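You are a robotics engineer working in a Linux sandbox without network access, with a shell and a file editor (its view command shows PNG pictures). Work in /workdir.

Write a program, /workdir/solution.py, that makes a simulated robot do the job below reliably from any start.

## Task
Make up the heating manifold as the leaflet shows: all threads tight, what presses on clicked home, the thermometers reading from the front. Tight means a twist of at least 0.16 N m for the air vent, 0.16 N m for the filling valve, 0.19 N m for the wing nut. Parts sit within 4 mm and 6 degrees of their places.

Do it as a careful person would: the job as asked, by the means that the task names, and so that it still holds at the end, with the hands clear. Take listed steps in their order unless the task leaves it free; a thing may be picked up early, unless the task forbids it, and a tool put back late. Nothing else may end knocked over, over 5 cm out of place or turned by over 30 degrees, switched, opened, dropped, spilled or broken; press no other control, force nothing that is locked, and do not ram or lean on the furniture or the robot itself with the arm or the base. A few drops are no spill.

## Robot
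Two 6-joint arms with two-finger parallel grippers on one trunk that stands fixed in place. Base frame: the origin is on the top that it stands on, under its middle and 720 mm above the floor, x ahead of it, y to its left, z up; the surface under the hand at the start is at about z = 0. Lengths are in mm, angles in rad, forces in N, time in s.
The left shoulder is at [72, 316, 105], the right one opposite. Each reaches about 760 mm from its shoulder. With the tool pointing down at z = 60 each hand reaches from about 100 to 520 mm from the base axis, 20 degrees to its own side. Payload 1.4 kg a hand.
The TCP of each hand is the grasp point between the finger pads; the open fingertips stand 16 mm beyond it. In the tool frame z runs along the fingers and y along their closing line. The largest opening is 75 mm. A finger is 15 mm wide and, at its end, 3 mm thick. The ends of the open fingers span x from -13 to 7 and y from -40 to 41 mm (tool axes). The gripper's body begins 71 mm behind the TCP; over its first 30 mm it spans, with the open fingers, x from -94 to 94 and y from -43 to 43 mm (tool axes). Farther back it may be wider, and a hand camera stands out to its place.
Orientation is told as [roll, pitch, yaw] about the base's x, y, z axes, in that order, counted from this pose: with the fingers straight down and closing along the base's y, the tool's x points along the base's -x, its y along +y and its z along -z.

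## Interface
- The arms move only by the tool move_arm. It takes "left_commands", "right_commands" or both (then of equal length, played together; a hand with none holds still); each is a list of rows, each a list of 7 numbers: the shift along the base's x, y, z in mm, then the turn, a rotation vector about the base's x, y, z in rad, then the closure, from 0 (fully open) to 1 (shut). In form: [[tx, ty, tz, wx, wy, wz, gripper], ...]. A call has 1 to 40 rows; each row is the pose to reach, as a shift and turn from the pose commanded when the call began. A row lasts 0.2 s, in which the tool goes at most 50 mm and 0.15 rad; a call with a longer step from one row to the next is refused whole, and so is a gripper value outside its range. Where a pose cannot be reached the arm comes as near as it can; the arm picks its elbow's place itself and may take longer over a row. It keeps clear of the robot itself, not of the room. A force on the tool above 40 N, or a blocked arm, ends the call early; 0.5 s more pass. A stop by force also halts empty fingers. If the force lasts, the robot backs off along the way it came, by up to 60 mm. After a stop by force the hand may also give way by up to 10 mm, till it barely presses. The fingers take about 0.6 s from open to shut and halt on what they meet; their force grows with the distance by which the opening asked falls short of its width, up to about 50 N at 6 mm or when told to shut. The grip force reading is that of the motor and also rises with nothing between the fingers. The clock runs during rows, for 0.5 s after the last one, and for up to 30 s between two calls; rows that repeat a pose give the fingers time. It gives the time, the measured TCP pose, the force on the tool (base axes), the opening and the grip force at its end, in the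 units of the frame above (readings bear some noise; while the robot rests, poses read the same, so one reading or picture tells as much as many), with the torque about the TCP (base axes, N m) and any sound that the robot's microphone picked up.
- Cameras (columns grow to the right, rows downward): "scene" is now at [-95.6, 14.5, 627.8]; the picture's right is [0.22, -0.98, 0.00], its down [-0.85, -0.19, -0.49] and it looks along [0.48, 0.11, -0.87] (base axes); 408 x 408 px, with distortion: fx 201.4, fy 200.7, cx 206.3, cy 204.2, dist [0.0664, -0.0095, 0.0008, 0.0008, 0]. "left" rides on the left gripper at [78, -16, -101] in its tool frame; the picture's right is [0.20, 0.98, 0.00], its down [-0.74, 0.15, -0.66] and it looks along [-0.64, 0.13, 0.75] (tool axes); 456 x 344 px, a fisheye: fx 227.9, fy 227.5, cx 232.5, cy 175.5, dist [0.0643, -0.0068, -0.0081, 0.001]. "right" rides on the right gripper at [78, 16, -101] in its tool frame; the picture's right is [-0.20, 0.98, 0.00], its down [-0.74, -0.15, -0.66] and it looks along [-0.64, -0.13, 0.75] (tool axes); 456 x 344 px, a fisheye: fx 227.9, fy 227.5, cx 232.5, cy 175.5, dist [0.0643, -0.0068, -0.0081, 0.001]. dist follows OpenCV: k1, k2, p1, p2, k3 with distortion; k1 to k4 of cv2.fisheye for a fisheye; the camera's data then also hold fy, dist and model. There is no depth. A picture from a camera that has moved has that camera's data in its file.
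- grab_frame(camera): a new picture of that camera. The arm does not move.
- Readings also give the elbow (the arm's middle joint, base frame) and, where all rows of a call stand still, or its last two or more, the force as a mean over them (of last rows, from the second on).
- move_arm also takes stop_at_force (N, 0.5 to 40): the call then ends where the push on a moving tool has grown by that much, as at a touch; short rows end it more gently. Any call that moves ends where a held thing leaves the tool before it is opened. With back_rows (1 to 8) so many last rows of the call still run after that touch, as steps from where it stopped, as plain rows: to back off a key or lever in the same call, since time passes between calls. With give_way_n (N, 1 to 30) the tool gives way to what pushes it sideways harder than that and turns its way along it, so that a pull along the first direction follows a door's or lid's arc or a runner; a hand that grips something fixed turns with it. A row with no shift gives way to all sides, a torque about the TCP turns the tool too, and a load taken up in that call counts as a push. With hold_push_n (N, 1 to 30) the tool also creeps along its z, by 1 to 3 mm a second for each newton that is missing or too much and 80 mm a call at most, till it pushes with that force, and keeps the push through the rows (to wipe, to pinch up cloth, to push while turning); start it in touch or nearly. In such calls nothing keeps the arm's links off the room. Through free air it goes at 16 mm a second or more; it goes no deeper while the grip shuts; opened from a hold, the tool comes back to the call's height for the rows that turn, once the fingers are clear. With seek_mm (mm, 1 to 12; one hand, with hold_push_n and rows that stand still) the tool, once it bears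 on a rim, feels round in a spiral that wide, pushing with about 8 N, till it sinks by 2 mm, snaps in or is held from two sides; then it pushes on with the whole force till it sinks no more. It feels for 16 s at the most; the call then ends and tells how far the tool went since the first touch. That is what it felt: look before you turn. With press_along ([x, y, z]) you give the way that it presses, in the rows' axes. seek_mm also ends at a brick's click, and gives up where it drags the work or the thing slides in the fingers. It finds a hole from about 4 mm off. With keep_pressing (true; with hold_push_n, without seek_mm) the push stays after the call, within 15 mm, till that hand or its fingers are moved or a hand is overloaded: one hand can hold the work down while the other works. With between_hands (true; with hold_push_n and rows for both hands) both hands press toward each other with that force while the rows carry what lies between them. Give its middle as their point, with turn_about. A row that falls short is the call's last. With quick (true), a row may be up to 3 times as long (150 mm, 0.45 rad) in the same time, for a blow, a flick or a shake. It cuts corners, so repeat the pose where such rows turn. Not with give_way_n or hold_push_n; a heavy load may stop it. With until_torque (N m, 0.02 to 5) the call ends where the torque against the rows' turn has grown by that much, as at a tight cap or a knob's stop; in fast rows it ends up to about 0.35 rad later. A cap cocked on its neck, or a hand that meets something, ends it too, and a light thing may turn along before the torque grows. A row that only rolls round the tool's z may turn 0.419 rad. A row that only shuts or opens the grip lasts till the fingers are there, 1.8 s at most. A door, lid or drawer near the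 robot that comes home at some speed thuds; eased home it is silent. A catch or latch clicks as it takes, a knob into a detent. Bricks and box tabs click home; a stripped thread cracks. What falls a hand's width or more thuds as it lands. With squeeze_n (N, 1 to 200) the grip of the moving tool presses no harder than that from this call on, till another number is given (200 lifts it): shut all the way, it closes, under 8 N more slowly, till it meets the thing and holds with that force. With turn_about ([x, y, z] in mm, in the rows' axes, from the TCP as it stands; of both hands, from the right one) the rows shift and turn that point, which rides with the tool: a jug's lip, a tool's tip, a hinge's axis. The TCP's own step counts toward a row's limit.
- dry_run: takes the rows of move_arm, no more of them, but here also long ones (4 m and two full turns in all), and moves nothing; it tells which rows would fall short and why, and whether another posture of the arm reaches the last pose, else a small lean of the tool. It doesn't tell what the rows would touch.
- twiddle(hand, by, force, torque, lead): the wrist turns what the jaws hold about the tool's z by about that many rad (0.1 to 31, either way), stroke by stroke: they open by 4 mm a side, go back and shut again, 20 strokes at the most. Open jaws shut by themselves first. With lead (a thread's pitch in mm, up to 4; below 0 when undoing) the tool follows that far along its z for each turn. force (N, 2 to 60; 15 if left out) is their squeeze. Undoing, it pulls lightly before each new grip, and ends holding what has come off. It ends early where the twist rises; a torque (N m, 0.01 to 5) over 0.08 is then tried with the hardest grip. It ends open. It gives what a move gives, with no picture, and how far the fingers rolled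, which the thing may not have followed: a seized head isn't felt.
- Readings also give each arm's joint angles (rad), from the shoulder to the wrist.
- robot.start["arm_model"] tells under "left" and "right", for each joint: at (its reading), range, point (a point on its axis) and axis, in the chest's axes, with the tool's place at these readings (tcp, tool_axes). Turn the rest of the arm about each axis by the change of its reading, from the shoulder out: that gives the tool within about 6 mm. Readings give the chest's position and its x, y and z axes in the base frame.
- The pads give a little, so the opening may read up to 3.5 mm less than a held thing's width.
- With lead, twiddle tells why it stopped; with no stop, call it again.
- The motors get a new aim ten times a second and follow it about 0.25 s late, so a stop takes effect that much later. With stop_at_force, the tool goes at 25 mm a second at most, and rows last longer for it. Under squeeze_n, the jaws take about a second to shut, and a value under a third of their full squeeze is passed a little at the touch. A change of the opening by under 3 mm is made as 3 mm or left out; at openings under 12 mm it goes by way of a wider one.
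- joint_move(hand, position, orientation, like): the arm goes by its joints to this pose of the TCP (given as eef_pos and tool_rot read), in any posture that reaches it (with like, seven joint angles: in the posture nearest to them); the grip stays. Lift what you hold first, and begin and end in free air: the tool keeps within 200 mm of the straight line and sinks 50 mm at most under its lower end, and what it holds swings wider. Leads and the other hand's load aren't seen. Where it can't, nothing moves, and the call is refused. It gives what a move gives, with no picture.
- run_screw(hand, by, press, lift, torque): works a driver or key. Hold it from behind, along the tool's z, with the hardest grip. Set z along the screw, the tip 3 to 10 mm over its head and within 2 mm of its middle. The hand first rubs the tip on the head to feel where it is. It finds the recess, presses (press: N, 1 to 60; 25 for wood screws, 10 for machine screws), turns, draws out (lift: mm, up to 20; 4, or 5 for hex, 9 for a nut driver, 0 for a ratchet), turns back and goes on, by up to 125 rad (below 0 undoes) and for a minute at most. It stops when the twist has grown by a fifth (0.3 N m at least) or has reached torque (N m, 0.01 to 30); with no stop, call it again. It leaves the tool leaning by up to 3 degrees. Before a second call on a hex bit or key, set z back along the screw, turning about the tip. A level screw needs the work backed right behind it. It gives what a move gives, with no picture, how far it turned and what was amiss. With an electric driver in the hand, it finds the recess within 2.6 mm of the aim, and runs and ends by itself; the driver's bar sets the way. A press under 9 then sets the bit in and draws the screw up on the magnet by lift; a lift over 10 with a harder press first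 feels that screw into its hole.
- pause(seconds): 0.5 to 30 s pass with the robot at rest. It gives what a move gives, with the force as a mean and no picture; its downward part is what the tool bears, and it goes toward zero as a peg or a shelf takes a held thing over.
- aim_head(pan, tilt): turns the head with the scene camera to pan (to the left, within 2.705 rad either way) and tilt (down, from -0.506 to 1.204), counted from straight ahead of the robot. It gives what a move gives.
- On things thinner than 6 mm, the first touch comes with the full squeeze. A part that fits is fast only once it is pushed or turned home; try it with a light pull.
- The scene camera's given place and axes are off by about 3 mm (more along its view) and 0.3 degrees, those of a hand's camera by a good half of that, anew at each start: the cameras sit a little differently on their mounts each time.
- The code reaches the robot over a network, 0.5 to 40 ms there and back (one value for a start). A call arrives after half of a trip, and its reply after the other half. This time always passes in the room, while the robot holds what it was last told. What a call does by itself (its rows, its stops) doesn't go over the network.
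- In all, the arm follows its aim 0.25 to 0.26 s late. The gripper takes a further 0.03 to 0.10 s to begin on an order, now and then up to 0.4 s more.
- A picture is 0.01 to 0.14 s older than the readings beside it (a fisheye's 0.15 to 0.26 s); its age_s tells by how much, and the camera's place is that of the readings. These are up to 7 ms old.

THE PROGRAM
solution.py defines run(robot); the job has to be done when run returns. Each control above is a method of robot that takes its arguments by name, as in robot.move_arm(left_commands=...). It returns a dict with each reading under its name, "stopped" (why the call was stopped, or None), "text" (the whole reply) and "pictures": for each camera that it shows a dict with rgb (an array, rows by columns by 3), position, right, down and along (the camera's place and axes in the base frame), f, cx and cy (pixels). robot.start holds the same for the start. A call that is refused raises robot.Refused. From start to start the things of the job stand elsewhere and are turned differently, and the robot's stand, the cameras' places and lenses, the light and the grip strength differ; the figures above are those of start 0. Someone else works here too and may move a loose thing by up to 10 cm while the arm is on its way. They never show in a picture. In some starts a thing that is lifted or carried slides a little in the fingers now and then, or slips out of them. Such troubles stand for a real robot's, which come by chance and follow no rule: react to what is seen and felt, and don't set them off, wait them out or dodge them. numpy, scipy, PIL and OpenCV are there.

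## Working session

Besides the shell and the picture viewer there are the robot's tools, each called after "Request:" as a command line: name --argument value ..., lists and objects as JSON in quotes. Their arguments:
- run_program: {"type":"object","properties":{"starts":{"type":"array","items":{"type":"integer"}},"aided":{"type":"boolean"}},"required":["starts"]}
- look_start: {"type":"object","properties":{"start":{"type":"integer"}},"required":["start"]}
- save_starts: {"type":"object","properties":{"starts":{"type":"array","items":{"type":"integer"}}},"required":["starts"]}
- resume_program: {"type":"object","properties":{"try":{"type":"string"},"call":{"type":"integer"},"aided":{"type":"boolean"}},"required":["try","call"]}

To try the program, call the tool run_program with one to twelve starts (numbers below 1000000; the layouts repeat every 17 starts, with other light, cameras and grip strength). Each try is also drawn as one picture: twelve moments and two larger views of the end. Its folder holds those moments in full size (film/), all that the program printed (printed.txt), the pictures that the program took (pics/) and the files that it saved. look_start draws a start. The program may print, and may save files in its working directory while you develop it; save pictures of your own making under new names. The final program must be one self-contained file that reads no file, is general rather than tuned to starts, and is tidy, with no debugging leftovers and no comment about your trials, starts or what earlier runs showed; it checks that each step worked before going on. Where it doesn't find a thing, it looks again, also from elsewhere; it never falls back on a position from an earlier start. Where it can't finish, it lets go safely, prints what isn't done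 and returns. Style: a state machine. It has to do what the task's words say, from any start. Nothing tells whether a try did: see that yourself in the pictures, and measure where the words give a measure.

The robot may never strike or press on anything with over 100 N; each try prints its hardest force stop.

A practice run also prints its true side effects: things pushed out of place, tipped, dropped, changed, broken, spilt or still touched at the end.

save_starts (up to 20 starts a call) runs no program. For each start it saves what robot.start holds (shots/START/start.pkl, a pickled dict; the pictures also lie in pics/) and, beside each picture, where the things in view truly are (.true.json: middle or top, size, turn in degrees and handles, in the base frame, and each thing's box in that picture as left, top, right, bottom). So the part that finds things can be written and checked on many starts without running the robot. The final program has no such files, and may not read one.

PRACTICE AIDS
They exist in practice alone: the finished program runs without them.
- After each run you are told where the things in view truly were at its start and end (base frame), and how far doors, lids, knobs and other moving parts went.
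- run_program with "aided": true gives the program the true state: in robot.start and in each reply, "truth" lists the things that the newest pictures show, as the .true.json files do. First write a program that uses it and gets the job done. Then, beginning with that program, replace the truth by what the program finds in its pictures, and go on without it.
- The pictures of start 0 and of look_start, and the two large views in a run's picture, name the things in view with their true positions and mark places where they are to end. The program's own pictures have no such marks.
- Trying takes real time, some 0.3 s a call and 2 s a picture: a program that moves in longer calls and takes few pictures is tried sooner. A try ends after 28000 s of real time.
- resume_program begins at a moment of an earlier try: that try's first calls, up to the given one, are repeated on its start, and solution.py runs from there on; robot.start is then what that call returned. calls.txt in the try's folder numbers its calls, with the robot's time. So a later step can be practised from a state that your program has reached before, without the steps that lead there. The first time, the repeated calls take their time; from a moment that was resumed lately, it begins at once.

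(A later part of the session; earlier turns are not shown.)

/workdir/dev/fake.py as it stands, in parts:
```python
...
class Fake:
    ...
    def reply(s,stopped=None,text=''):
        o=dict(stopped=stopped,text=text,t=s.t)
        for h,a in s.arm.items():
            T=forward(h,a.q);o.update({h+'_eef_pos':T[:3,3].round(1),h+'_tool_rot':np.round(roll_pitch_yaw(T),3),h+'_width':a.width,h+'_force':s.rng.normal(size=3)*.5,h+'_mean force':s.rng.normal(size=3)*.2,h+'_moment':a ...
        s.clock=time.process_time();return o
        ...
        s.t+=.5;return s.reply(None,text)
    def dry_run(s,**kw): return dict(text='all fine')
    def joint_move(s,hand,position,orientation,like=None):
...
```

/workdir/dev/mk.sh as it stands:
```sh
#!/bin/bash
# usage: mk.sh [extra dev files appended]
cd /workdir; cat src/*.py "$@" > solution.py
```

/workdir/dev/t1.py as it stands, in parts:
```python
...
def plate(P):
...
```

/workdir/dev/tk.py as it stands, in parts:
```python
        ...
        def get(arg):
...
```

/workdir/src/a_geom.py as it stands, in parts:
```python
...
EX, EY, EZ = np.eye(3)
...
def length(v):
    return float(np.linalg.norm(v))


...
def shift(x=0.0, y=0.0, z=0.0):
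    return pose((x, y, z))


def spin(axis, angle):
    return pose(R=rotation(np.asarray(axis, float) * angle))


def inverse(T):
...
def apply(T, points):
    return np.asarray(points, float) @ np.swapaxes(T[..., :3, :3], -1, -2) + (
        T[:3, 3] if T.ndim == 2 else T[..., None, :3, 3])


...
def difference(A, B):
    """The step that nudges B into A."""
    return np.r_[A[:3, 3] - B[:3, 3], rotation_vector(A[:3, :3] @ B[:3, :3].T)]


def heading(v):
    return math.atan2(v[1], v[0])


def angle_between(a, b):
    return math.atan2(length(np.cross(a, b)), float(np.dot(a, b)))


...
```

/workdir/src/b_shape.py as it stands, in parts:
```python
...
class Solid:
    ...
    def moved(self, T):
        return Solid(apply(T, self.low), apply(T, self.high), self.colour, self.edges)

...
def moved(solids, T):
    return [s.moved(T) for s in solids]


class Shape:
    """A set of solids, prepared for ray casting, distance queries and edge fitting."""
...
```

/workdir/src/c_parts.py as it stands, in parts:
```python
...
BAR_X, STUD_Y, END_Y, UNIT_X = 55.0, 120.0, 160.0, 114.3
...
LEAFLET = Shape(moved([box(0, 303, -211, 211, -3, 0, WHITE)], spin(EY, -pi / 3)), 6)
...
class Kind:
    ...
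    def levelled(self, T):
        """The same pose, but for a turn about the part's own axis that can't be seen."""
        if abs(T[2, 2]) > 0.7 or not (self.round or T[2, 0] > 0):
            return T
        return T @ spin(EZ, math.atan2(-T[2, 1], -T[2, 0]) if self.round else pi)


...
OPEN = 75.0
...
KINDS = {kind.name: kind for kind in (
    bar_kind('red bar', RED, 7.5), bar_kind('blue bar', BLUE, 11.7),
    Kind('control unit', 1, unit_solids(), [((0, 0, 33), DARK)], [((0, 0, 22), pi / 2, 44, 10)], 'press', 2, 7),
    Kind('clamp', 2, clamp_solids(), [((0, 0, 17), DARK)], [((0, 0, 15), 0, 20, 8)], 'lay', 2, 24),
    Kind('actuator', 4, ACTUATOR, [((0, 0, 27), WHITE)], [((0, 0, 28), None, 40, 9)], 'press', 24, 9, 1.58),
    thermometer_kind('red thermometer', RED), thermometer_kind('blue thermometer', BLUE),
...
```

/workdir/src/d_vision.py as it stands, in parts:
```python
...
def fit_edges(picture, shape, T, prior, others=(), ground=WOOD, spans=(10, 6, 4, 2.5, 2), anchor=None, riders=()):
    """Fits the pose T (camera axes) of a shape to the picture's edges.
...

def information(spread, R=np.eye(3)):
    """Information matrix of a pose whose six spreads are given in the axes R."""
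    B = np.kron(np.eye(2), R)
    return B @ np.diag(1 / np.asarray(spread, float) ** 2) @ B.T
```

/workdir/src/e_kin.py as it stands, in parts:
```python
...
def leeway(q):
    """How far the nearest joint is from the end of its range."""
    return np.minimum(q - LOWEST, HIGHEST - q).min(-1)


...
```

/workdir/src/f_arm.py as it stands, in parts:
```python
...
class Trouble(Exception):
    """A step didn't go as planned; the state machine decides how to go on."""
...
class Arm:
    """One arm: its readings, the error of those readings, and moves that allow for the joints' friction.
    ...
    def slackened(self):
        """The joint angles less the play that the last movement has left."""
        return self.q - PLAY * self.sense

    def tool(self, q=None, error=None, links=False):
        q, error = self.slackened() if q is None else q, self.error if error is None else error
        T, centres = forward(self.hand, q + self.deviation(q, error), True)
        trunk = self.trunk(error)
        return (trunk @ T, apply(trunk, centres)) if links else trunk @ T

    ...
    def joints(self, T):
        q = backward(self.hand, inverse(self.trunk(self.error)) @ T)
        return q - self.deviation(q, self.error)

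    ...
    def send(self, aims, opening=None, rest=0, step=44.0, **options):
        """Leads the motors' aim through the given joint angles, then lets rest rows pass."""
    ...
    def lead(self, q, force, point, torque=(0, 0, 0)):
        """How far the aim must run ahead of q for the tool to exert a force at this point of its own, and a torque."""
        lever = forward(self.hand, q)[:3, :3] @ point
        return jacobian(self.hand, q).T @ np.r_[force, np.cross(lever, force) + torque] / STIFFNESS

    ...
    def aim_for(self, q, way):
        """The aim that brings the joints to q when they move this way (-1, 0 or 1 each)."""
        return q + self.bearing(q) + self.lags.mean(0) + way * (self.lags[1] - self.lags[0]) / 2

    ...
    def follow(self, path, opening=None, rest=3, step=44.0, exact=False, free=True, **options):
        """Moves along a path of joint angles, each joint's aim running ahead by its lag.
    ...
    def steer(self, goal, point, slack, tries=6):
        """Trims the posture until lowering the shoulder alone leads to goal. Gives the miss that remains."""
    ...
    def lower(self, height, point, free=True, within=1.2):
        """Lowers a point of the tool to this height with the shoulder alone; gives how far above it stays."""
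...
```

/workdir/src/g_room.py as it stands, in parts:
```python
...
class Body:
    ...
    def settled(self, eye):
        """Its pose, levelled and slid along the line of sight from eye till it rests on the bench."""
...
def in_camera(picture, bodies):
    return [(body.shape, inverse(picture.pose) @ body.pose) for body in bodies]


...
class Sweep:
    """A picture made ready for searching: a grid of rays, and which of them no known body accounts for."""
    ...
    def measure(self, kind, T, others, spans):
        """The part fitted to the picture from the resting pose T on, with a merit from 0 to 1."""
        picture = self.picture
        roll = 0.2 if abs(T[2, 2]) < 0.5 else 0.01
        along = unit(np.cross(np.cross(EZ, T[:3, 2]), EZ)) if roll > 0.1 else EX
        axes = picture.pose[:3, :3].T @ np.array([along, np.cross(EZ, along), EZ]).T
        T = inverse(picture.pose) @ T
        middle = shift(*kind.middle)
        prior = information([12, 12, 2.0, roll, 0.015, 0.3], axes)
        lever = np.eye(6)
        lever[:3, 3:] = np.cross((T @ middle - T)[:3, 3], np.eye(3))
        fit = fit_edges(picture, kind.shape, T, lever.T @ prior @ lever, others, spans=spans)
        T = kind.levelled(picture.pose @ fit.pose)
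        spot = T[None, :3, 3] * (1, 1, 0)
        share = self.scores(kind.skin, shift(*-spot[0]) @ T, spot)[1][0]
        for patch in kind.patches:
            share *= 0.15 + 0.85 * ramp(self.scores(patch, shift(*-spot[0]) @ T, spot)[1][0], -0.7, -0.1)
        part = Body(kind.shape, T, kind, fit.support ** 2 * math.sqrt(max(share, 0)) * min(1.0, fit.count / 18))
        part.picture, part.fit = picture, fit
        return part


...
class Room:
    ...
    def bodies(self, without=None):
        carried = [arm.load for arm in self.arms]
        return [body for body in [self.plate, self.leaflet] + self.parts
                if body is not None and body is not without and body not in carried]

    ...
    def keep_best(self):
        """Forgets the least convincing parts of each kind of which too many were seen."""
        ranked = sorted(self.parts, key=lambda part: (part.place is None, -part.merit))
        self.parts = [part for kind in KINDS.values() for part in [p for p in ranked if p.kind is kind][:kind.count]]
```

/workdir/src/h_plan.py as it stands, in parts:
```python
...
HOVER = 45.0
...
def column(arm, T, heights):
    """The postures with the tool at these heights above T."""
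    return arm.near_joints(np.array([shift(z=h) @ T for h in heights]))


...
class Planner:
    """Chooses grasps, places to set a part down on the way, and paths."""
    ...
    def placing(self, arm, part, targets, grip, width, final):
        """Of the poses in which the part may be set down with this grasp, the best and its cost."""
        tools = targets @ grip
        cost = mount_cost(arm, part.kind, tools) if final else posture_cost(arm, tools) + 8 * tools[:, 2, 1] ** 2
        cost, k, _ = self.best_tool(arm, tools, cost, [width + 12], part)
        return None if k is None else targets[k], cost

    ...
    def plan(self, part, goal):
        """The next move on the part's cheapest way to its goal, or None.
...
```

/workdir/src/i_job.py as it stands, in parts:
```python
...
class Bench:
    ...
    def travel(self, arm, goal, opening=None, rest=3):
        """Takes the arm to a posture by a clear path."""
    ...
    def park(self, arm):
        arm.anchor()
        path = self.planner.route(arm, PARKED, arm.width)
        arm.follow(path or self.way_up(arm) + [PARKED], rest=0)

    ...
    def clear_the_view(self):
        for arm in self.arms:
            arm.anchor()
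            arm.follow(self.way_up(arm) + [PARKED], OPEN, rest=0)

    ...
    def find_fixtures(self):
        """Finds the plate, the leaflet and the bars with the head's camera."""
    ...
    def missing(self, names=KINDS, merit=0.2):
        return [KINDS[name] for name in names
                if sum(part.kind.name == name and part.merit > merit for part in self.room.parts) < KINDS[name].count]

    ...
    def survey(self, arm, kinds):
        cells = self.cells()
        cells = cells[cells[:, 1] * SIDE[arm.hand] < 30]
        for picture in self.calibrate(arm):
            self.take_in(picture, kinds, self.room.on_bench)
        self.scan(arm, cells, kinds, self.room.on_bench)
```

```bash
cd /workdir && git init -q . 2>/dev/null; printf 'runs\nshots\nv\npics\nstart0\nsolution.py\n' > .gitignore; mv src/i_job.py src/i_bench.py; python3 - <<'EOF'
p='src/d_vision.py';s=open(p).read()
a=s.index("def information(")
s=s[:a]+'''def information(spread, R=np.eye(3), lever=(0, 0, 0)):
    """Information matrix of a pose whose six spreads are given in the axes R, for the point lever from its origin."""
    B = np.kron(np.eye(2), R.T)
    B[:3, 3:] = R.T @ np.cross(lever, np.eye(3))
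    return B.T @ np.diag(1 / np.asarray(spread, float) ** 2) @ B
'''
open(p,'w').write(s)
p='src/g_room.py';s=open(p).read()
old=s[s.index("        middle = shift(*kind.middle)\n        prior = information"):s.index("        T = kind.levelled(picture.pose @ fit.pose)")]
s=s.replace(old,'''        prior = information([12, 12, 2.0, roll, 0.015, 0.3], axes, T[:3, :3] @ kind.middle)
        fit = fit_edges(picture, kind.shape, T, prior, others, spans=spans)
''')
open(p,'w').write(s)
EOF
cat > src/j_hands.py <<'EOF'


# ------------------------------------------------------------------------------------- handling parts

PAD = np.array([0.0, 0.0, 8.0])
WIDE_SPANS, NARROW_SPANS = (14, 9, 6, 4, 2.5, 2), (6, 4, 2.5, 2)


class Handling(Bench):
    """Taking parts up and setting them down, guided by the hand's camera."""

    def remeasure(self, part, sweep, spans=WIDE_SPANS):
        """Fits a loose part anew where it is thought to lie; says whether it is there."""
        picture = sweep.picture
        found = sweep.measure(part.kind, part.pose, picture.hand + in_camera(picture, self.room.bodies(part)), spans)
        log('   remeasure', part.kind.name, 'merit', found.merit, 'sup', found.fit.support, 'n', found.fit.count, 'moved', difference(found.pose, part.pose))
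        if found.merit > 0.3:
            part.pose = found.pose
        return found.merit > 0.3

    def locate(self, part, picture):
        """Measures a loose part and its neighbours in a picture from close by."""
        room, sweep = self.room, Sweep(picture, [])
        for other in room.bodies(part):
            if other.kind is not None and other.place is None and length(other.middle - part.middle) < 110:
                self.remeasure(other, sweep, (9, 6, 4, 2.5, 2))
        if not self.remeasure(part, sweep):
            others = room.bodies(part)
            found = Sweep(picture, others).parts(part.kind, lambda p: np.linalg.norm(p - part.middle, axis=1) < 140, others, 3)
            if not found or found[0].merit < 0.3:
                room.parts.remove(part)
                raise Trouble(f'the {part.kind.name} is not where it was')
            part.pose = found[0].pose

    @staticmethod
    def descend(arm, goal, above, opening=None):
        """Brings the tool over goal and straight down till it is this far above it."""
        height = (arm.tool() - goal)[2, 3]
        heights = np.linspace(height, above, int(abs(height - above) / 15) + 2)
        arm.follow(column(arm, goal, heights), opening, step=14.0, exact=True)

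    @staticmethod
    def rise(arm, height, opening=None):
        arm.follow(column(arm, arm.tool(), np.linspace(0, height, int(height / 15) + 2)[1:]), opening, step=16.0, exact=True)

    def pick(self, part, move):
        arm, kind = move.arm, part.kind
        grasps, width = kind.grasps[kind.family == kind.family[move.number]], kind.widths[move.number]
        planned = part.pose @ kind.grasps[move.number]

        def nearest_grasp():
            return min(grasps, key=lambda G: length((part.pose @ G - planned)[:3, :3]))

        self.travel(arm, column(arm, planned, [HOVER])[0], move.opening)
        self.locate(part, arm.look())
        goal = part.pose @ nearest_grasp()
        if length(difference(goal, planned) / np.repeat([16, 0.3], 3)) > 1:
            raise Trouble(f'the {kind.name} lies otherwise than thought')
        self.descend(arm, goal, 6)
        self.remeasure(part, Sweep(arm.look(), []), NARROW_SPANS)
        grip = nearest_grasp()
        goal = part.pose @ grip
        miss = arm.steer(goal, PAD, np.array([1.8, 1.8, 2, 0.06, 0.06, 0.05]))
        above = arm.lower(apply(goal, PAD)[2], PAD, free=False)
        off = difference(inverse(arm.tool()) @ goal, np.eye(4))
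        arm.grip(0)
        log('  grip', kind.name, 'miss', miss, 'above', above, 'off', off, 'width', arm.width, 'of', width, arm.reply[arm.hand + '_grasp_force'])
        if not -6 < arm.width - width < 4:
            part.failures.append((arm.hand, goal))
            arm.grip(move.opening)
            self.rise(arm, HOVER)
            raise Trouble(f'the fingers did not close on the {kind.name} as they should')
        arm.load, arm.held = part, shift(off[0], 0, off[2]) @ spin(EY, off[4]) @ inverse(grip)
        self.rise(arm, HOVER)
        log('  lifted: force', arm.reply[arm.hand + '_mean force'], 'aim-q', arm.aim - arm.q)
        self.measure_hold(arm, arm.look())

    def measure_hold(self, arm, picture):
        """Measures how the load sits in the fingers."""
        kind, to_camera = arm.load.kind, inverse(arm.mount)
        T = to_camera @ arm.held
        prior = information([1.5, 0.5, 1.5, 0.012, 0.04, 0.012], to_camera[:3, :3], apply(to_camera, PAD) - T[:3, 3])
        others = picture.hand + in_camera(picture, self.room.bodies())
        fit = fit_edges(picture, kind.shape, T, prior, others, spans=(8, 5, 3, 2, 2))
        log('   hold', kind.name, 'sup', fit.support, 'n', fit.count, 'moved', difference(arm.mount @ fit.pose, arm.held), 'sd', np.sqrt(np.diag(fit.cov)), 'w', arm.width)
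        if fit.support > 0.5:
            arm.held = arm.mount @ fit.pose

    def carry(self, arm, move, height):
        """Takes the load to above the best of the move's targets, and gives that."""
        target, cost = self.planner.placing(arm, arm.load, move.targets, inverse(arm.held), arm.width, move.final)
        if target is None:
            raise Trouble(f'there is no room to set the {arm.load.kind.name} down')
        self.travel(arm, column(arm, target @ inverse(arm.held), [height])[0])
        return target

    def let_go(self, arm, T):
        """Opens the fingers on a part that rests at T, and leaves it."""
        part, spare = arm.load, 16
        arm.load, part.pose = None, T
        arm.grip(arm.width + spare)
        self.rise(arm, HOVER)

    def set_down(self, arm, move):
        part = arm.load
        target = self.carry(arm, move, 30)
        self.measure_hold(arm, arm.look())
        goal, point = target @ inverse(arm.held), arm.held[:3, 3]
        self.descend(arm, goal, 6)
        miss = arm.steer(goal, point, np.array([4, 4, 2, 0.03, 0.03, 0.1]))
        above = arm.lower(target[2, 3] - 3, point, free=False)
        log('  set down', part.kind.name, 'miss', miss, 'above', above, 'force', arm.reply[arm.hand + '_mean force'])
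        part.pose = arm.tool() @ arm.held
        self.let_go(arm, part.settled(part.middle + EZ))
        part.failures = []
        self.locate(part, arm.look())


class Joining(Handling):
    """Fitting parts to the manifold."""

    def sight_manifold(self, picture, base):
        """Where the plate, or the bar base on it, is in the picture; the pose is in the frame of the arm's readings."""
        room, arm = self.room, picture.arm
        fitted = [part for part in room.bodies() if part.kind is not None and part.place is not None]
        shape = Shape([solid for body in [room.plate] + fitted
                       for solid in moved(body.shape.solids, inverse(room.plate.pose) @ body.pose)], 4)
        hand = picture.hand + ([] if arm.load is None else [(arm.load.shape, inverse(arm.mount) @ arm.held)])
        others = hand + in_camera(picture, [body for body in room.bodies(room.plate) if body not in fitted])
        T = inverse(picture.pose) @ room.plate.pose
        fit = fit_edges(picture, shape, T, information([4] * 3 + [0.012] * 3, lever=-T[:3, 3]), others, spans=(10, 6, 4, 2.5, 2))
        log('   manifold sup', fit.support, 'n', fit.count, 'off', difference(picture.pose @ fit.pose, room.plate.pose))
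        if fit.support < 0.5 or fit.count < 40:
            raise Trouble('the manifold cannot be made out')
        T = fit.pose @ inverse(room.plate.pose) @ base.pose
        if base is not room.plate:
            around = hand + [(body.shape, T @ inverse(base.pose) @ body.pose) for body in room.bodies(base)]
            prior = information([1.5, 1.5, 0.4, 0.002, 0.01, 0.006], T[:3, :3])
            fit = fit_edges(picture, base.shape, T, prior, around, spans=(4, 2.5, 2))
            log('   base sup', fit.support, 'n', fit.count, 'off', difference(inverse(T) @ fit.pose, np.eye(4)))
            T = fit.pose if fit.support > 0.5 else T
        return picture.pose @ T

    def sight_seat(self, arm, base, target):
        """Takes a picture; gives the load's seat in the frame of the arm's readings."""
        picture = arm.look()
        self.measure_hold(arm, picture)
        seat = self.sight_manifold(picture, base) @ inverse(base.pose) @ target
        log('   SEEN part-seat', difference(arm.tool() @ arm.held, seat))
        return seat

    def offer(self, arm, move, base):
        """Brings the load over its seat and lowers it on; gives the target and the seat as seen."""
        kind = arm.load.kind
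        target = self.carry(arm, move, kind.entry + 22)
        seat = self.sight_seat(arm, base, target)
        self.descend(arm, seat @ inverse(arm.held), kind.entry + 5)
        seat = self.sight_seat(arm, base, target)
        point = arm.held[:3, 3]
        slack = np.array([0.5, 0.5, 2, 0.025, 0.025, 0.15 if len(kind.turns) > 2 else 0.008])
        miss = arm.steer(shift(z=kind.entry - 1) @ seat @ inverse(arm.held), point, slack)
        log('  steered', miss)
        above = arm.lower(seat[2, 3] - 2, point, free=False)
        log('  lowered', difference(arm.tool() @ arm.held, seat), 'force', arm.reply[arm.hand + '_mean force'])
        return target, self.sight_seat(arm, base, target)

    def measure_seated(self, part, picture, base):
        """Measures a part that has been left on the manifold; gives how far it is off its place."""
        room = self.room
        seen = self.sight_manifold(picture, base) @ inverse(base.pose)
        others = picture.hand + [(body.shape, inverse(picture.pose) @ seen @ body.pose) for body in room.bodies(part)]
        T = inverse(picture.pose) @ seen @ part.pose
        fit = fit_edges(picture, part.shape, T, information([3, 3, 3, 0.05, 0.05, 0.05]), others, spans=(8, 5, 3, 2, 2))
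        T = inverse(seen) @ picture.pose @ fit.pose
        log('   seated', part.kind.name, 'sup', fit.support, 'n', fit.count, 'in plate', difference(inverse(room.plate.pose) @ T, np.eye(4)))
        return T
EOF
cat > dev/logger.py <<'EOF'


# ---- development logging
import pickle, time, io, base64, zlib, traceback
np.set_printoptions(precision=3, suppress=True, linewidth=200)
_LOG = open('log.txt', 'w'); _PICS = []; _T0 = time.time(); _ROB = {}
def _fmt(x):
    if isinstance(x, (list, tuple)) and len(x) and all(isinstance(v, (int, float)) for v in x): x = np.array(x, float)
    if isinstance(x, np.ndarray) and x.ndim == 1:
        if len(x) == 6 and np.abs(x[:3]).max() > 0.2: return '[%.1f %.1f %.1f|%.3f %.3f %.3f]' % tuple(x)
        return '[' + ' '.join('%.3g' % round(v, 3) for v in x) + ']'
    return '%.3g' % round(x, 3) if isinstance(x, float) else str(x)
def log(*a):
    _LOG.write('%4.0f %3d ' % (_ROB.get('t', 0), _ROB.get('n', 0)) + ' '.join(map(_fmt, a)) + '\n'); _LOG.flush()
class Spy:
    def __init__(s, r): s._r = r; s.start = r.start; s.Refused = r.Refused; s.f = open('calls.pkl', 'wb')
    def __getattr__(s, k):
        def call(**kw):
            o = getattr(s._r, k)(**kw); _ROB['n'] = _ROB.get('n', 0) + 1; _ROB['t'] = o.get('t', _ROB.get('t', 0))
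            if k == 'grab_frame': _ROB['pic'] = o['pictures'][kw['camera']]
            else:
                pickle.dump((_ROB['n'], k, kw, {a: b for a, b in o.items() if a != 'pictures'}), s.f); s.f.flush()
                odd = [l for l in o['text'].split('\n') if l and not l.startswith(('t:', 'left_', 'right_', 'chest', 'head pan', 'left joints allow', 'right joints allow', 'every row'))]
                if odd: log('    !', k, ' / '.join(odd)[:400])
            return o
        return call
_look = Arm.look; _PF = open('pics.pkl', 'wb')
def look(self):
    p = _look(self); d = dict(_ROB['pic']); d['rgb'] = cv2.imencode('.jpg', d['rgb'][..., ::-1], [cv2.IMWRITE_JPEG_QUALITY, 97, cv2.IMWRITE_JPEG_SAMPLING_FACTOR, cv2.IMWRITE_JPEG_SAMPLING_FACTOR_444])[1]
    pickle.dump(dict(n=_ROB['n'], data=d, pose=p.pose, mount=self.mount, width=self.width, hand=self.hand, q=self.slackened(), held=self.held, load=self.load and self.load.kind.name, state=_ROB['dump']() if 'dump' in _ROB else None), _PF); _PF.flush()
    return p
Arm.look = look
def dump(b):
    r = b.room
    return dict(plate=r.plate and r.plate.pose, leaflet=r.leaflet and r.leaflet.pose, parts=[(p.kind.name, p.pose, p.merit, p.place, any(p is a.load for a in b.arms)) for p in r.parts],
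                arms=[(a.error, a.mount, a.lags, a.q) for a in b.arms])
def checkpoint(b):
    class P(pickle.Pickler):
        def persistent_id(s, o):
            if isinstance(o, type) and globals().get(o.__name__) is o: return ('g', o.__name__)
            if isinstance(o, Kind): return ('k', o.name)
            if isinstance(o, Spy): return ('r', 0)
            if isinstance(o, Planner): return ('p', 0)
            if isinstance(o, Shape):
                if o is LEAFLET: return ('g', 'LEAFLET')
                for k in KINDS.values():
                    if k.shape is o: return ('s', k.name)
            if isinstance(o, np.ndarray) and o.ndim == 3 and o.size > 1e5: return ('z', o.shape)
    f = io.BytesIO(); P(f).dump((b, _ROB['n'])); open('ck_%04d.bin' % _ROB['n'], 'wb').write(zlib.compress(f.getvalue())); log('checkpoint', _ROB['n'])
def restore(robot, blob):
    class U(pickle.Unpickler):
        def persistent_load(s, i):
            t, v = i
            return globals()[v] if t == 'g' else KINDS[v] if t == 'k' else KINDS[v].shape if t == 's' else robot if t == 'r' else np.broadcast_to(np.float32(0), v) if t == 'z' else None
    b, _ROB['n'] = U(io.BytesIO(zlib.decompress(base64.b64decode(blob)))).load(); b.planner = Planner(b.room); _ROB['dump'] = lambda: dump(b)
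    return b
CK = None
EOF
cat > dev/x_a.py <<'EOF'
def begin(robot):
    if CK: return restore(Spy(robot), CK)
    b = Joining(Spy(robot)); _ROB['dump'] = lambda: dump(b)
    b.clear_the_view(); b.find_fixtures()
    for arm in b.arms: b.survey(arm, list(KINDS.values()))
    b.room.keep_best(); pickle.dump(dump(b), open('state.pkl', 'wb')); log('missing', [k.name for k in b.missing()]); b.done = 0; checkpoint(b)
    return b
def fetch(b, name, goal):
    parts = [p for p in b.room.parts if p.kind.name == name and p.place is None]
    for _ in range(6):
        plans = [(m.cost, k, m) for k, m in enumerate(b.planner.plan(p, goal) for p in parts) if m]
        c, k, m = min(plans); part = parts[k]; parts = [part]
        log('PLAN', name, part.middle, m.arm.hand, 'cost', c, 'final', m.final, 'tilt', angle_between((part.pose @ part.kind.grasps[m.number])[:3, 2], -EZ))
        try: b.pick(part, m)
        except Trouble as e: log('TROUBLE', e); continue
        if m.final: return part, m
        b.set_down(m.arm, m)
def state(arm, seat): return difference(arm.tool() @ arm.held, seat), 'F', arm.reply.get(arm.hand + '_mean force'), 'M', arm.reply[arm.hand + '_moment'], 'w', arm.width
def x_press(b, arm, base, target, seat, top=32):
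    point = arm.held[:3, 3]; q = arm.q
    for f in range(4, top + 1, 4):
        arm.send([arm.aim_for(arm.q, 0) + arm.lead(arm.q, -f * EZ, point)], rest=3); log('   press', f, *state(arm, seat))
    b.sight_seat(arm, base, target)
    arm.send([arm.aim_for(arm.q, 0) + arm.lead(arm.q, -f * EZ, point) for f in np.linspace(top, 0, 5)], rest=3); log('   eased', *state(arm, seat))
    seat = b.sight_seat(arm, base, target)
    arm.send([arm.aim_for(arm.q, 0) + arm.lead(arm.q, f * EZ, point) for f in (3, 6)], rest=3); log('   pulled', *state(arm, seat))
    arm.send([arm.aim_for(arm.q, 0) + arm.lead(arm.q, -f * EZ, point) for f in (0, 6)], rest=3); log('   back', *state(arm, seat))
    return seat
def x_turn(b, arm, base, target, seat, strokes):
    part = arm.load; c = seat[:3, 3]; width = arm.width
    def about(T, a): return shift(*c) @ spin(EZ, a) @ shift(*-c) @ T
    A = np.arange(-4, 4.01, .05); T0 = arm.tool(); point = apply(inverse(T0), c + 10 * EZ)
    ok = leeway(arm.joints(np.array([about(T0, a) for a in A]))) > .05
    lo = hi = 80
    while lo > 0 and ok[lo - 1]: lo -= 1
    while hi < 160 and ok[hi + 1]: hi += 1
    lo, hi = A[lo], A[hi]; log('   range', lo, hi)
    nut = part.kind.name == 'wing nut'; now = 0; total = 0
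    for s in range(strokes):
        arm.load = part
        for a in np.linspace(now, lo, int((now - lo) / .5) + 2)[1:]:
            T = shift(z=(arm.tool() - T0)[2, 3]) @ T0
            Q = arm.joints(np.array([about(T, t) for t in np.linspace(now, a, 6)])); way = np.tanh(np.diff(Q, axis=0) / .004)
            arm.send([arm.aim_for(q, w) + arm.lead(q, -6 * EZ, point) for q, w in zip(Q[1:], way)], rest=2)
            total += now - a; now = a; d = difference(arm.tool(), about(T0, a))
            log('   turn %.2f' % total, d, 'F', arm.reply[arm.hand + '_force'], 'M', arm.reply[arm.hand + '_moment'], 'w', arm.width)
        arm.look()
        if s == strokes - 1: break
        arm.load = None; arm.grip(OPEN); T = shift(z=(arm.tool() - T0)[2, 3]) @ T0
        back = hi if not nut else now + pi * int((hi - now) / pi) if hi - now > pi else now + pi / 2
        arm.follow(arm.joints(np.array([about(T, t) for t in np.linspace(now, back, 12)])), exact=False); now = back
        miss = arm.steer(about(T, now), PAD, np.array([1.5, 1.5, 2, .04, .04, .05])); arm.look(); arm.grip(0); log('   regrip', miss, difference(arm.tool(), about(T, now)), arm.width)
    arm.load = part
def run(robot):
    b = begin(robot); room = b.room; P = room.plate.pose
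    def bar(c): return next(p for p in room.parts if p.kind.name == c + ' bar')
    steps = [('control unit', None, (UNIT_X, 0, 6)), ('red bar', None, (BAR_X, 0, 20)), ('blue bar', None, (-BAR_X, 0, 20)), ('clamp', None, (0, 120, 46)), ('clamp', None, (0, -120, 46)),
             ('flow meter', 'red', (0, 75, 39)), ('actuator', 'blue', (0, -75, 39)), ('red thermometer', 'red', (0, 160, 42)), ('filling valve', 'blue', (0, -160, 42)), ('wing nut', None, (0, -120, 63))]
    for k, (name, on, at) in enumerate(steps):
        if k < b.done: continue
        base = bar(on) if on else room.plate
        try:
            part, m = fetch(b, name, base.pose @ shift(*at)); arm = m.arm
            target, seat = b.offer(arm, m, base)
            if part.kind.joint == 'press': seat = x_press(b, arm, base, target, seat)
            if part.kind.joint == 'lay': x_press(b, arm, base, target, seat, 8)
            if part.kind.joint == 'screw': x_turn(b, arm, base, target, seat, 8)
            b.let_go(arm, target); part.place = at
            T = b.measure_seated(part, arm.look(), base)
            if 'bar' in name: part.pose = shift(T[0, 3], T[1, 3], 20) @ spin(EZ, heading(T[:3, 0]))
        except Exception:
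            log(traceback.format_exc())
            if any(a.load for a in b.arms): return
        b.done = k + 1; checkpoint(b)
    for a in b.arms: b.park(a)
EOF
dev/mk.sh dev/logger.py dev/x_a.py; export OMP_NUM_THREADS=1; time python3 dev/fake.py 0 2>&1 | tail -40; cut -c1-200 v/f0/log.txt | head -70
```

```text
   FAKE: took control unit off -1.1
   FAKE: left hand -25.2 into table at t=221
   FAKE: left hand -25.2 into table at t=221
   FAKE: left hand -25.2 into table at t=222
   FAKE: left hand -25.2 into table at t=222
   FAKE: left hand -66.9 into table at t=222
   FAKE: left hand -66.9 into table at t=223
   FAKE: left hand -66.9 into table at t=223
   FAKE: left hand -66.9 into table at t=223
   FAKE: left hand -91.4 into table at t=224
   FAKE: left hand -118.6 into table at t=224
   FAKE: left hand -118.6 into table at t=224
   FAKE: left hand -118.6 into table at t=224
   FAKE: left hand -118.6 into table at t=225
   FAKE: left hand -150.3 into table at t=225
   FAKE: left hand -179.7 into table at t=225
   FAKE: left hand -179.7 into table at t=226
   FAKE: left hand -179.7 into table at t=226
   FAKE: left hand -179.7 into table at t=226
   FAKE: left hand -216.2 into table at t=227
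   FAKE: left hand -253.7 into table at t=227
   FAKE: left hand -253.7 into table at t=227
   FAKE: left hand -253.7 into table at t=227
   FAKE: left hand -253.7 into table at t=228
   FAKE: left hand -294.4 into table at t=228
   FAKE: left hand -331.9 into table at t=229
   FAKE: left hand -331.9 into table at t=229
   FAKE: left hand -331.9 into table at t=229
   FAKE: left hand -331.9 into table at t=229
t 229.60539835999782
true right [ 0.001 -0.001  0.008  0.003 -0.011  0.011  0.754 -0.793 -2.463  0.001 -0.021  0.003  0.008  0.013  0.005] [  79.49    17.154 -102.161]
true left [-0.017 -0.002 -0.015 -0.022 -0.011 -0.009  0.754 -0.793 -2.463  0.001 -0.021  0.003  0.008  0.013  0.005] [  78.805  -14.165 -101.093]
  12   9     ! dry_run all fine
  22  12     ! dry_run all fine
  26  15     ! dry_run all fine
  30  18     ! dry_run all fine
  32  21     ! dry_run all fine
  38  24     ! dry_run all fine
  40  27     ! dry_run all fine
  44  30     ! dry_run all fine
  62  34     ! dry_run all fine
  67  37     ! dry_run all fine
  73  40     ! dry_run all fine
  76  43     ! dry_run all fine
  84  47     ! dry_run all fine
  87  50     ! dry_run all fine
  91  53     ! dry_run all fine
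  96  57     ! dry_run all fine
 101  59     ! dry_run all fine
 107  62     ! dry_run all fine
 110  65     ! dry_run all fine
 113  68     ! dry_run all fine
 116  71     ! dry_run all fine
 124  75     ! dry_run all fine
 126  78     ! dry_run all fine
 129  81     ! dry_run all fine
 145  84     ! dry_run all fine
 150  87     ! dry_run all fine
 156  90     ! dry_run all fine
 160  93     ! dry_run all fine
 169  96     ! dry_run all fine
 173  99     ! dry_run all fine
 177 102     ! dry_run all fine
 184 104 missing ['blue thermometer', 'air vent', 'filling valve']
 184 104 checkpoint 104
 184 104 PLAN control unit [576 375 16.5] left cost 1 final True tilt 0.393
 184 105     ! dry_run all fine
 188 107    remeasure control unit merit 0.978 sup 0.997 n 275 moved [-0.3 0.0 0.6|0.003 0.000 0.000]
 191 109    remeasure control unit merit 0.965 sup 1 n 249 moved [-0.2 1.8 -0.3|0.001 -0.001 0.003]
 196 112   grip control unit miss [0.6 -1.1 -0.0|0.002 -0.012 -0.003] above -0.113 off [-0.3 -1.3 0.0|0.001 -0.012 0.002] width 42.6 of 44 20
 198 113   lifted: force [-0.082 -0.038 -0.236] aim-q [0.001 0.026 -0.02 0.014 0.002 -0.001]
 198 114    hold control unit sup 0.993 n 169 moved [-0.008 -0.105 0.131 0.002 -0 0.002] sd [0.117 0.066 0.144 0.002 0.002 0.003] w 42.6
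 198 115     ! dry_run all fine
 203 117    hold control unit sup 0.996 n 168 moved [0.018 -0.009 -0.02 -0 -0 0] sd [0.118 0.07 0.183 0.002 0.003 0.003] w 42.6
 203 117    manifold sup 1 n 364 off [0.4 0.1 -0.0|0.001 -0.001 0.000]
 203 117    SEEN part-seat [0.6 1.5 28.6|-0.009 -0.016 0.004]
 206 119    hold control unit sup 0.976 n 144 moved [-0.006 0.029 0.029 -0.001 0 0] sd [0.1 0.1 0.2|0.002 0.003 0.004] w 42.6
 206 119    manifold sup 0.991 n 337 off [0.4 0.1 -0.1|0.000 -0.002 0.000]
 206 119    SEEN part-seat [1.6 1.1 13.7|-0.002 -0.004 0.004]
 215 125   steered [0.5 0.7 -0.0|0.008 -0.014 0.006]
 218 127   lowered [-1.7 0.0 -1.2|-0.002 0.027 -0.005] force [-0.053 0.209 0.035]
 218 128    hold control unit sup 0.985 n 128 moved [0.005 0.013 -0.049 -0.001 -0.001 0] sd [0.2 0.1 0.2|0.002 0.003 0.004] w 42.6
 218 128    manifold sup 0.994 n 312 off [0.4 0.1 -0.0|0.000 -0.001 0.000]
 218 128    SEEN part-seat [-1.6 0.0 -1.2|-0.003 0.025 -0.005]
 220 129    press 4 [-1.7 0.1 -1.2|-0.003 0.026 -0.005] F [0.005 0 -0.04] M [0 0 0] w 42.6
 221 130    press 8 [-3.1 1.9 -12.0|0.010 0.043 -0.004] F [-0.018 0.137 -0.494] M [0 0 0] w 42.6
 222 131    press 12 [-10.7 9.1 -40.2|0.053 0.095 -0.001] F [-0.042 -0.035 -0.009] M [0 0 0] w 42.6
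 224 132    press 16 [-25.6 20.4 -80.0|0.110 0.175 0.000] F [0.325 -0.294 -0.026] M [0 0 0] w 42.6
 225 133    press 20 [-33.1 28.2 -130.7|0.149 0.219 -0.002] F [-0.241 -0.233 0.325] M [0 0 0] w 42.6
 227 134    press 24 [-36.6 34.2 -191.6|0.170 0.227 -0.014] F [-0.297 -0.309 0.029] M [0 0 0] w 42.6
 228 135    press 28 [-51.6 43.7 -265.2|0.184 0.243 -0.030] F [-0.032 -0.509 0.072] M [0 0 0] w 42.6
 230 136    press 32 [-68.0 55.4 -344.0|0.185 0.217 -0.053] F [-0.159 -0.169 -0.021] M [0 0 0] w 42.6
 230 137    hold control unit sup 0.993 n 169 moved [-0.021 -0.032 0.036 0.001 0.001 -0.001] sd [0.117 0.065 0.145 0.002 0.002 0.003] w 42.6
 230 137    manifold sup 0 n 0 off [0 -0 0 0 -0 -0]
 230 137 Traceback (most recent call last):
  File "/workdir/solution.py", line 1942, in run
    if part.kind.joint == 'press': seat = x_press(b, arm, base, target, seat)
                                          ~~~~~~~^^^^^^^^^^^^^^^^^^^^^^^^^^^^
  File "/workdir/solution.py", line 1900, in x_press
    b.sight_seat(arm, base, target)
    ~~~~~~~~~~~~^^^^^^^^^^^^^^^^^^^
  File "/workdir/solution.py", line 1792, in sight_seat
real	1m16.480s
user	1m13.854s
sys	0m2.608s
```

```bash
cd /workdir && python3 - <<'EOF'
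p='dev/x_a.py';s=open(p).read()
s=s.replace("arm.send([arm.aim_for(arm.q, 0) + arm.lead(arm.q, -f * EZ, point)], rest=3); log('   press'","arm.send([arm.aim_for(q, 0) + arm.lead(q, -f * EZ, point)], rest=3); log('   press'")
open(p,'w').write(s)
p='dev/fake.py';s=open(p).read()
s=s.replace("text='all fine'","text='every row is in reach'")
open(p,'w').write(s)
EOF
dev/mk.sh dev/logger.py dev/x_a.py; git add -A >/dev/null; git commit -qm "skills v1"
```

```text
bash: git: command not found
bash: git: command not found
```

Request:
run_program --starts '[0,2,5,6]'

```text
start 0: the program ran to its end; ended at 386 s after 226 calls; force stops 0; side effects: wj return bar is still touched; picture: runs/012_start0/film.png
truly, at the start (base frame, mm): red-ended bar middle [202.0, 432.0, 26.0], turned -78.0 degrees; blue-ended bar middle [109.0, 13.0, 26.0], turned -93.0 degrees; clamp middle [449.0, -227.0, 9.0], turned 5.0 degrees; clamp middle [505.0, -210.0, 9.0], turned -170.0 degrees; control unit middle [576.0, 375.0, 17.0], turned -169.0 degrees; wing nut middle [279.0, -251.0, 9.0], turned 54.0 degrees; wing nut middle [351.0, -192.0, 9.0], turned -136.0 degrees; flow meter middle [394.0, 242.0, 28.0], turned -68.0 degrees; flow meter middle [304.0, 242.0, 28.0], turned -82.0 degrees; flow meter middle [455.0, 278.0, 28.0], turned -86.0 degrees; flow meter middle [380.0, 436.0, 28.0], turned -64.0 degrees; actuator middle [224.0, -174.0, 20.0], turned 118.0 degrees; actuator middle [557.0, -421.0, 20.0], turned -146.0 degrees; actuator middle [324.0, -416.0, 20.0], turned 114.0 degrees; actuator middle [420.0, -413.0, 20.0], turned 158.0 degrees; red thermometer middle [521.0, 276.0, 13.0], turned -65.0 degrees
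truly, at the end (base frame, mm): red-ended bar middle [447.0, 57.0, 45.0], turned -90.0 degrees; blue-ended bar middle [339.0, 62.0, 90.0], turned -89.0 degrees; clamp middle [449.0, -227.0, 9.0], turned 5.0 degrees; clamp middle [505.0, -210.0, 9.0], turned -170.0 degrees; control unit middle [523.0, 55.0, 29.0], turned 90.0 degrees; wing nut middle [279.0, -251.0, 9.0], turned 54.0 degrees; wing nut middle [351.0, -192.0, 9.0], turned -136.0 degrees; flow meter middle [304.0, 242.0, 28.0], turned -82.0 degrees; flow meter middle [455.0, 278.0, 28.0], turned -86.0 degrees; actuator middle [224.0, -174.0, 20.0], turned 118.0 degrees; actuator middle [557.0, -421.0, 20.0], turned -146.0 degrees; actuator middle [324.0, -416.0, 20.0], turned 114.0 degrees; actuator middle [420.0, -413.0, 20.0], turned 158.0 degrees; red thermometer middle [521.0, 276.0, 13.0], turned -65.0 degrees; blue thermometer middle [438.0, 350.0, 13.0], turned -89.0 degrees; backplate middle [428.0, 50.0, 41.0], turned -90.0 degrees

start 2: the program ran to its end; ended at 244 s after 123 calls; force stops 0; side effects: wj controller is still touched; picture: runs/012_start2/film.png
truly, at the start (base frame, mm): red-ended bar middle [213.0, 182.0, 26.0], turned -90.0 degrees; blue-ended bar middle [178.0, -228.0, 26.0], turned 90.0 degrees; clamp middle [495.0, -423.0, 9.0], turned -93.0 degrees; clamp middle [239.0, -525.0, 9.0], turned 97.0 degrees; control unit middle [523.0, 273.0, 17.0], turned 165.0 degrees; wing nut middle [432.0, -369.0, 9.0], turned -11.0 degrees; wing nut middle [301.0, -413.0, 9.0], turned -28.0 degrees; flow meter middle [419.0, 183.0, 28.0], turned -86.0 degrees; flow meter middle [357.0, 187.0, 28.0], turned -102.0 degrees; flow meter middle [326.0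, 282.0, 28.0], turned -120.0 degrees; flow meter middle [403.0, 361.0, 28.0], turned -79.0 degrees; actuator middle [480.0, -486.0, 20.0], turned 157.0 degrees; actuator middle [300.0, -266.0, 20.0], turned -108.0 degrees; actuator middle [424.0, -269.0, 20.0], turned -122.0 degrees; actuator middle [561.0, -513.0, 20.0], turned 169.0 degrees; red thermometer middle [477.0, 152.0, 13.0], turned -78.0 degrees
truly, at the end (base frame, mm): red-ended bar middle [213.0, 182.0, 26.0], turned -90.0 degrees; blue-ended bar middle [178.0, -228.0, 26.0], turned 90.0 degrees; clamp middle [495.0, -423.0, 9.0], turned -93.0 degrees; clamp middle [239.0, -525.0, 9.0], turned 97.0 degrees; control unit middle [504.0, -54.0, 43.0], turned 90.0 degrees; wing nut middle [432.0, -369.0, 9.0], turned -11.0 degrees; wing nut middle [301.0, -413.0, 9.0], turned -28.0 degrees; flow meter middle [357.0, 187.0, 28.0], turned -102.0 degrees; flow meter middle [403.0, 361.0, 28.0], turned -79.0 degrees; actuator middle [480.0, -486.0, 20.0], turned 157.0 degrees; actuator middle [300.0, -266.0, 20.0], turned -108.0 degrees; actuator middle [424.0, -269.0, 20.0], turned -122.0 degrees; actuator middle [561.0, -513.0, 20.0], turned 169.0 degrees; red thermometer middle [477.0, 152.0, 13.0], turned -78.0 degrees; air vent middle [554.0, 364.0, 16.0], turned 40.0 degrees; filling valve middle [433.0, 437.0, 15.0], turned 52.0 degrees

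start 5: the program ran to its end; ended at 286 s after 166 calls; force stops 0; side effects: wj return bar is still touched; picture: runs/012_start5/film.png
truly, at the start (base frame, mm): red-ended bar middle [196.0, 439.0, 26.0], turned 92.0 degrees; blue-ended bar middle [179.0, -19.0, 26.0], turned -79.0 degrees; clamp middle [452.0, -119.0, 9.0], turned 110.0 degrees; clamp middle [610.0, -212.0, 9.0], turned 173.0 degrees; control unit middle [596.0, 456.0, 17.0], turned 104.0 degrees; wing nut middle [298.0, -52.0, 9.0], turned 64.0 degrees; wing nut middle [299.0, -249.0, 9.0], turned -108.0 degrees; flow meter middle [331.0, 386.0, 28.0], turned -79.0 degrees; flow meter middle [279.0, 335.0, 28.0], turned -93.0 degrees; flow meter middle [360.0, 438.0, 28.0], turned -127.0 degrees; flow meter middle [401.0, 536.0, 12.0], turned 141.0 degrees; actuator middle [478.0, -263.0, 20.0], turned 103.0 degrees; actuator middle [309.0, -127.0, 20.0], turned -93.0 degrees; actuator middle [374.0, -317.0, 20.0], turned -76.0 degrees; actuator middle [481.0, -366.0, 20.0], turned 7.0 degrees; red thermometer middle [434.0, 361.0, 13.0], turned -83.0 degrees
truly, at the end (base frame, mm): red-ended bar middle [446.0, 157.0, 45.0], turned -90.0 degrees; blue-ended bar middle [337.0, 162.0, 85.0], turned -90.0 degrees; clamp middle [452.0, -119.0, 9.0], turned 110.0 degrees; clamp middle [610.0, -212.0, 9.0], turned 173.0 degrees; control unit middle [596.0, 456.0, 17.0], turned 104.0 degrees; wing nut middle [298.0, -52.0, 9.0], turned 64.0 degrees; wing nut middle [299.0, -249.0, 9.0], turned -108.0 degrees; flow meter middle [331.0, 386.0, 28.0], turned -79.0 degrees; flow meter middle [279.0, 335.0, 28.0], turned -93.0 degrees; flow meter middle [360.0, 438.0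, 28.0], turned -127.0 degrees; actuator middle [478.0, -263.0, 20.0], turned 103.0 degrees; actuator middle [309.0, -127.0, 20.0], turned -93.0 degrees; actuator middle [374.0, -317.0, 20.0], turned -76.0 degrees; actuator middle [481.0, -366.0, 20.0], turned 7.0 degrees; blue thermometer middle [419.0, 425.0, 13.0], turned -96.0 degrees; backplate middle [428.0, 150.0, 41.0], turned -90.0 degrees

start 6: the program ran to its end; ended at 257 s after 137 calls; force stops 0; side effects: wj controller is still touched; picture: runs/012_start6/film.png
truly, at the start (base frame, mm): red-ended bar middle [223.0, 170.0, 26.0], turned 82.0 degrees; blue-ended bar middle [213.0, -277.0, 26.0], turned -101.0 degrees; clamp middle [579.0, -350.0, 9.0], turned -33.0 degrees; clamp middle [384.0, -467.0, 9.0], turned -94.0 degrees; control unit middle [524.0, 174.0, 17.0], turned 116.0 degrees; wing nut middle [486.0, -529.0, 9.0], turned 68.0 degrees; wing nut middle [602.0, -463.0, 9.0], turned -60.0 degrees; flow meter middle [348.0, 146.0, 28.0], turned -90.0 degrees; flow meter middle [383.0, 221.0, 28.0], turned -117.0 degrees; flow meter middle [441.0, 228.0, 28.0], turned -114.0 degrees; flow meter middle [426.0, 386.0, 12.0], turned -54.0 degrees; actuator middle [442.0, -315.0, 20.0], turned 82.0 degrees; actuator middle [334.0, -318.0, 20.0], turned -92.0 degrees; actuator middle [469.0, -403.0, 20.0], turned 111.0 degrees; actuator middle [365.0, -410.0, 20.0], turned -168.0 degrees; red thermometer middle [410.0, 157.0, 13.0], turned -81.0 degrees
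truly, at the end (base frame, mm): red-ended bar middle [223.0, 170.0, 26.0], turned 82.0 degrees; blue-ended bar middle [213.0, -277.0, 26.0], turned -101.0 degrees; clamp middle [579.0, -350.0, 9.0], turned -33.0 degrees; clamp middle [384.0, -467.0, 9.0], turned -94.0 degrees; control unit middle [514.0, -50.0, 21.0], turned 90.0 degrees; wing nut middle [486.0, -529.0, 9.0], turned 68.0 degrees; wing nut middle [602.0, -463.0, 9.0], turned -60.0 degrees; flow meter middle [348.0, 146.0, 28.0], turned -90.0 degrees; flow meter middle [426.0, 386.0, 12.0], turned -54.0 degrees; actuator middle [442.0, -315.0, 20.0], turned 82.0 degrees; actuator middle [334.0, -318.0, 20.0], turned -92.0 degrees; actuator middle [469.0, -403.0, 20.0], turned 111.0 degrees; actuator middle [365.0, -410.0, 20.0], turned -168.0 degrees; red thermometer middle [410.0, 157.0, 13.0], turned -81.0 degrees; filling valve middle [263.0, 438.0, 15.0], turned 81.0 degrees; backplate middle [427.0, -50.0, 41.0], turned -90.0 degrees
```

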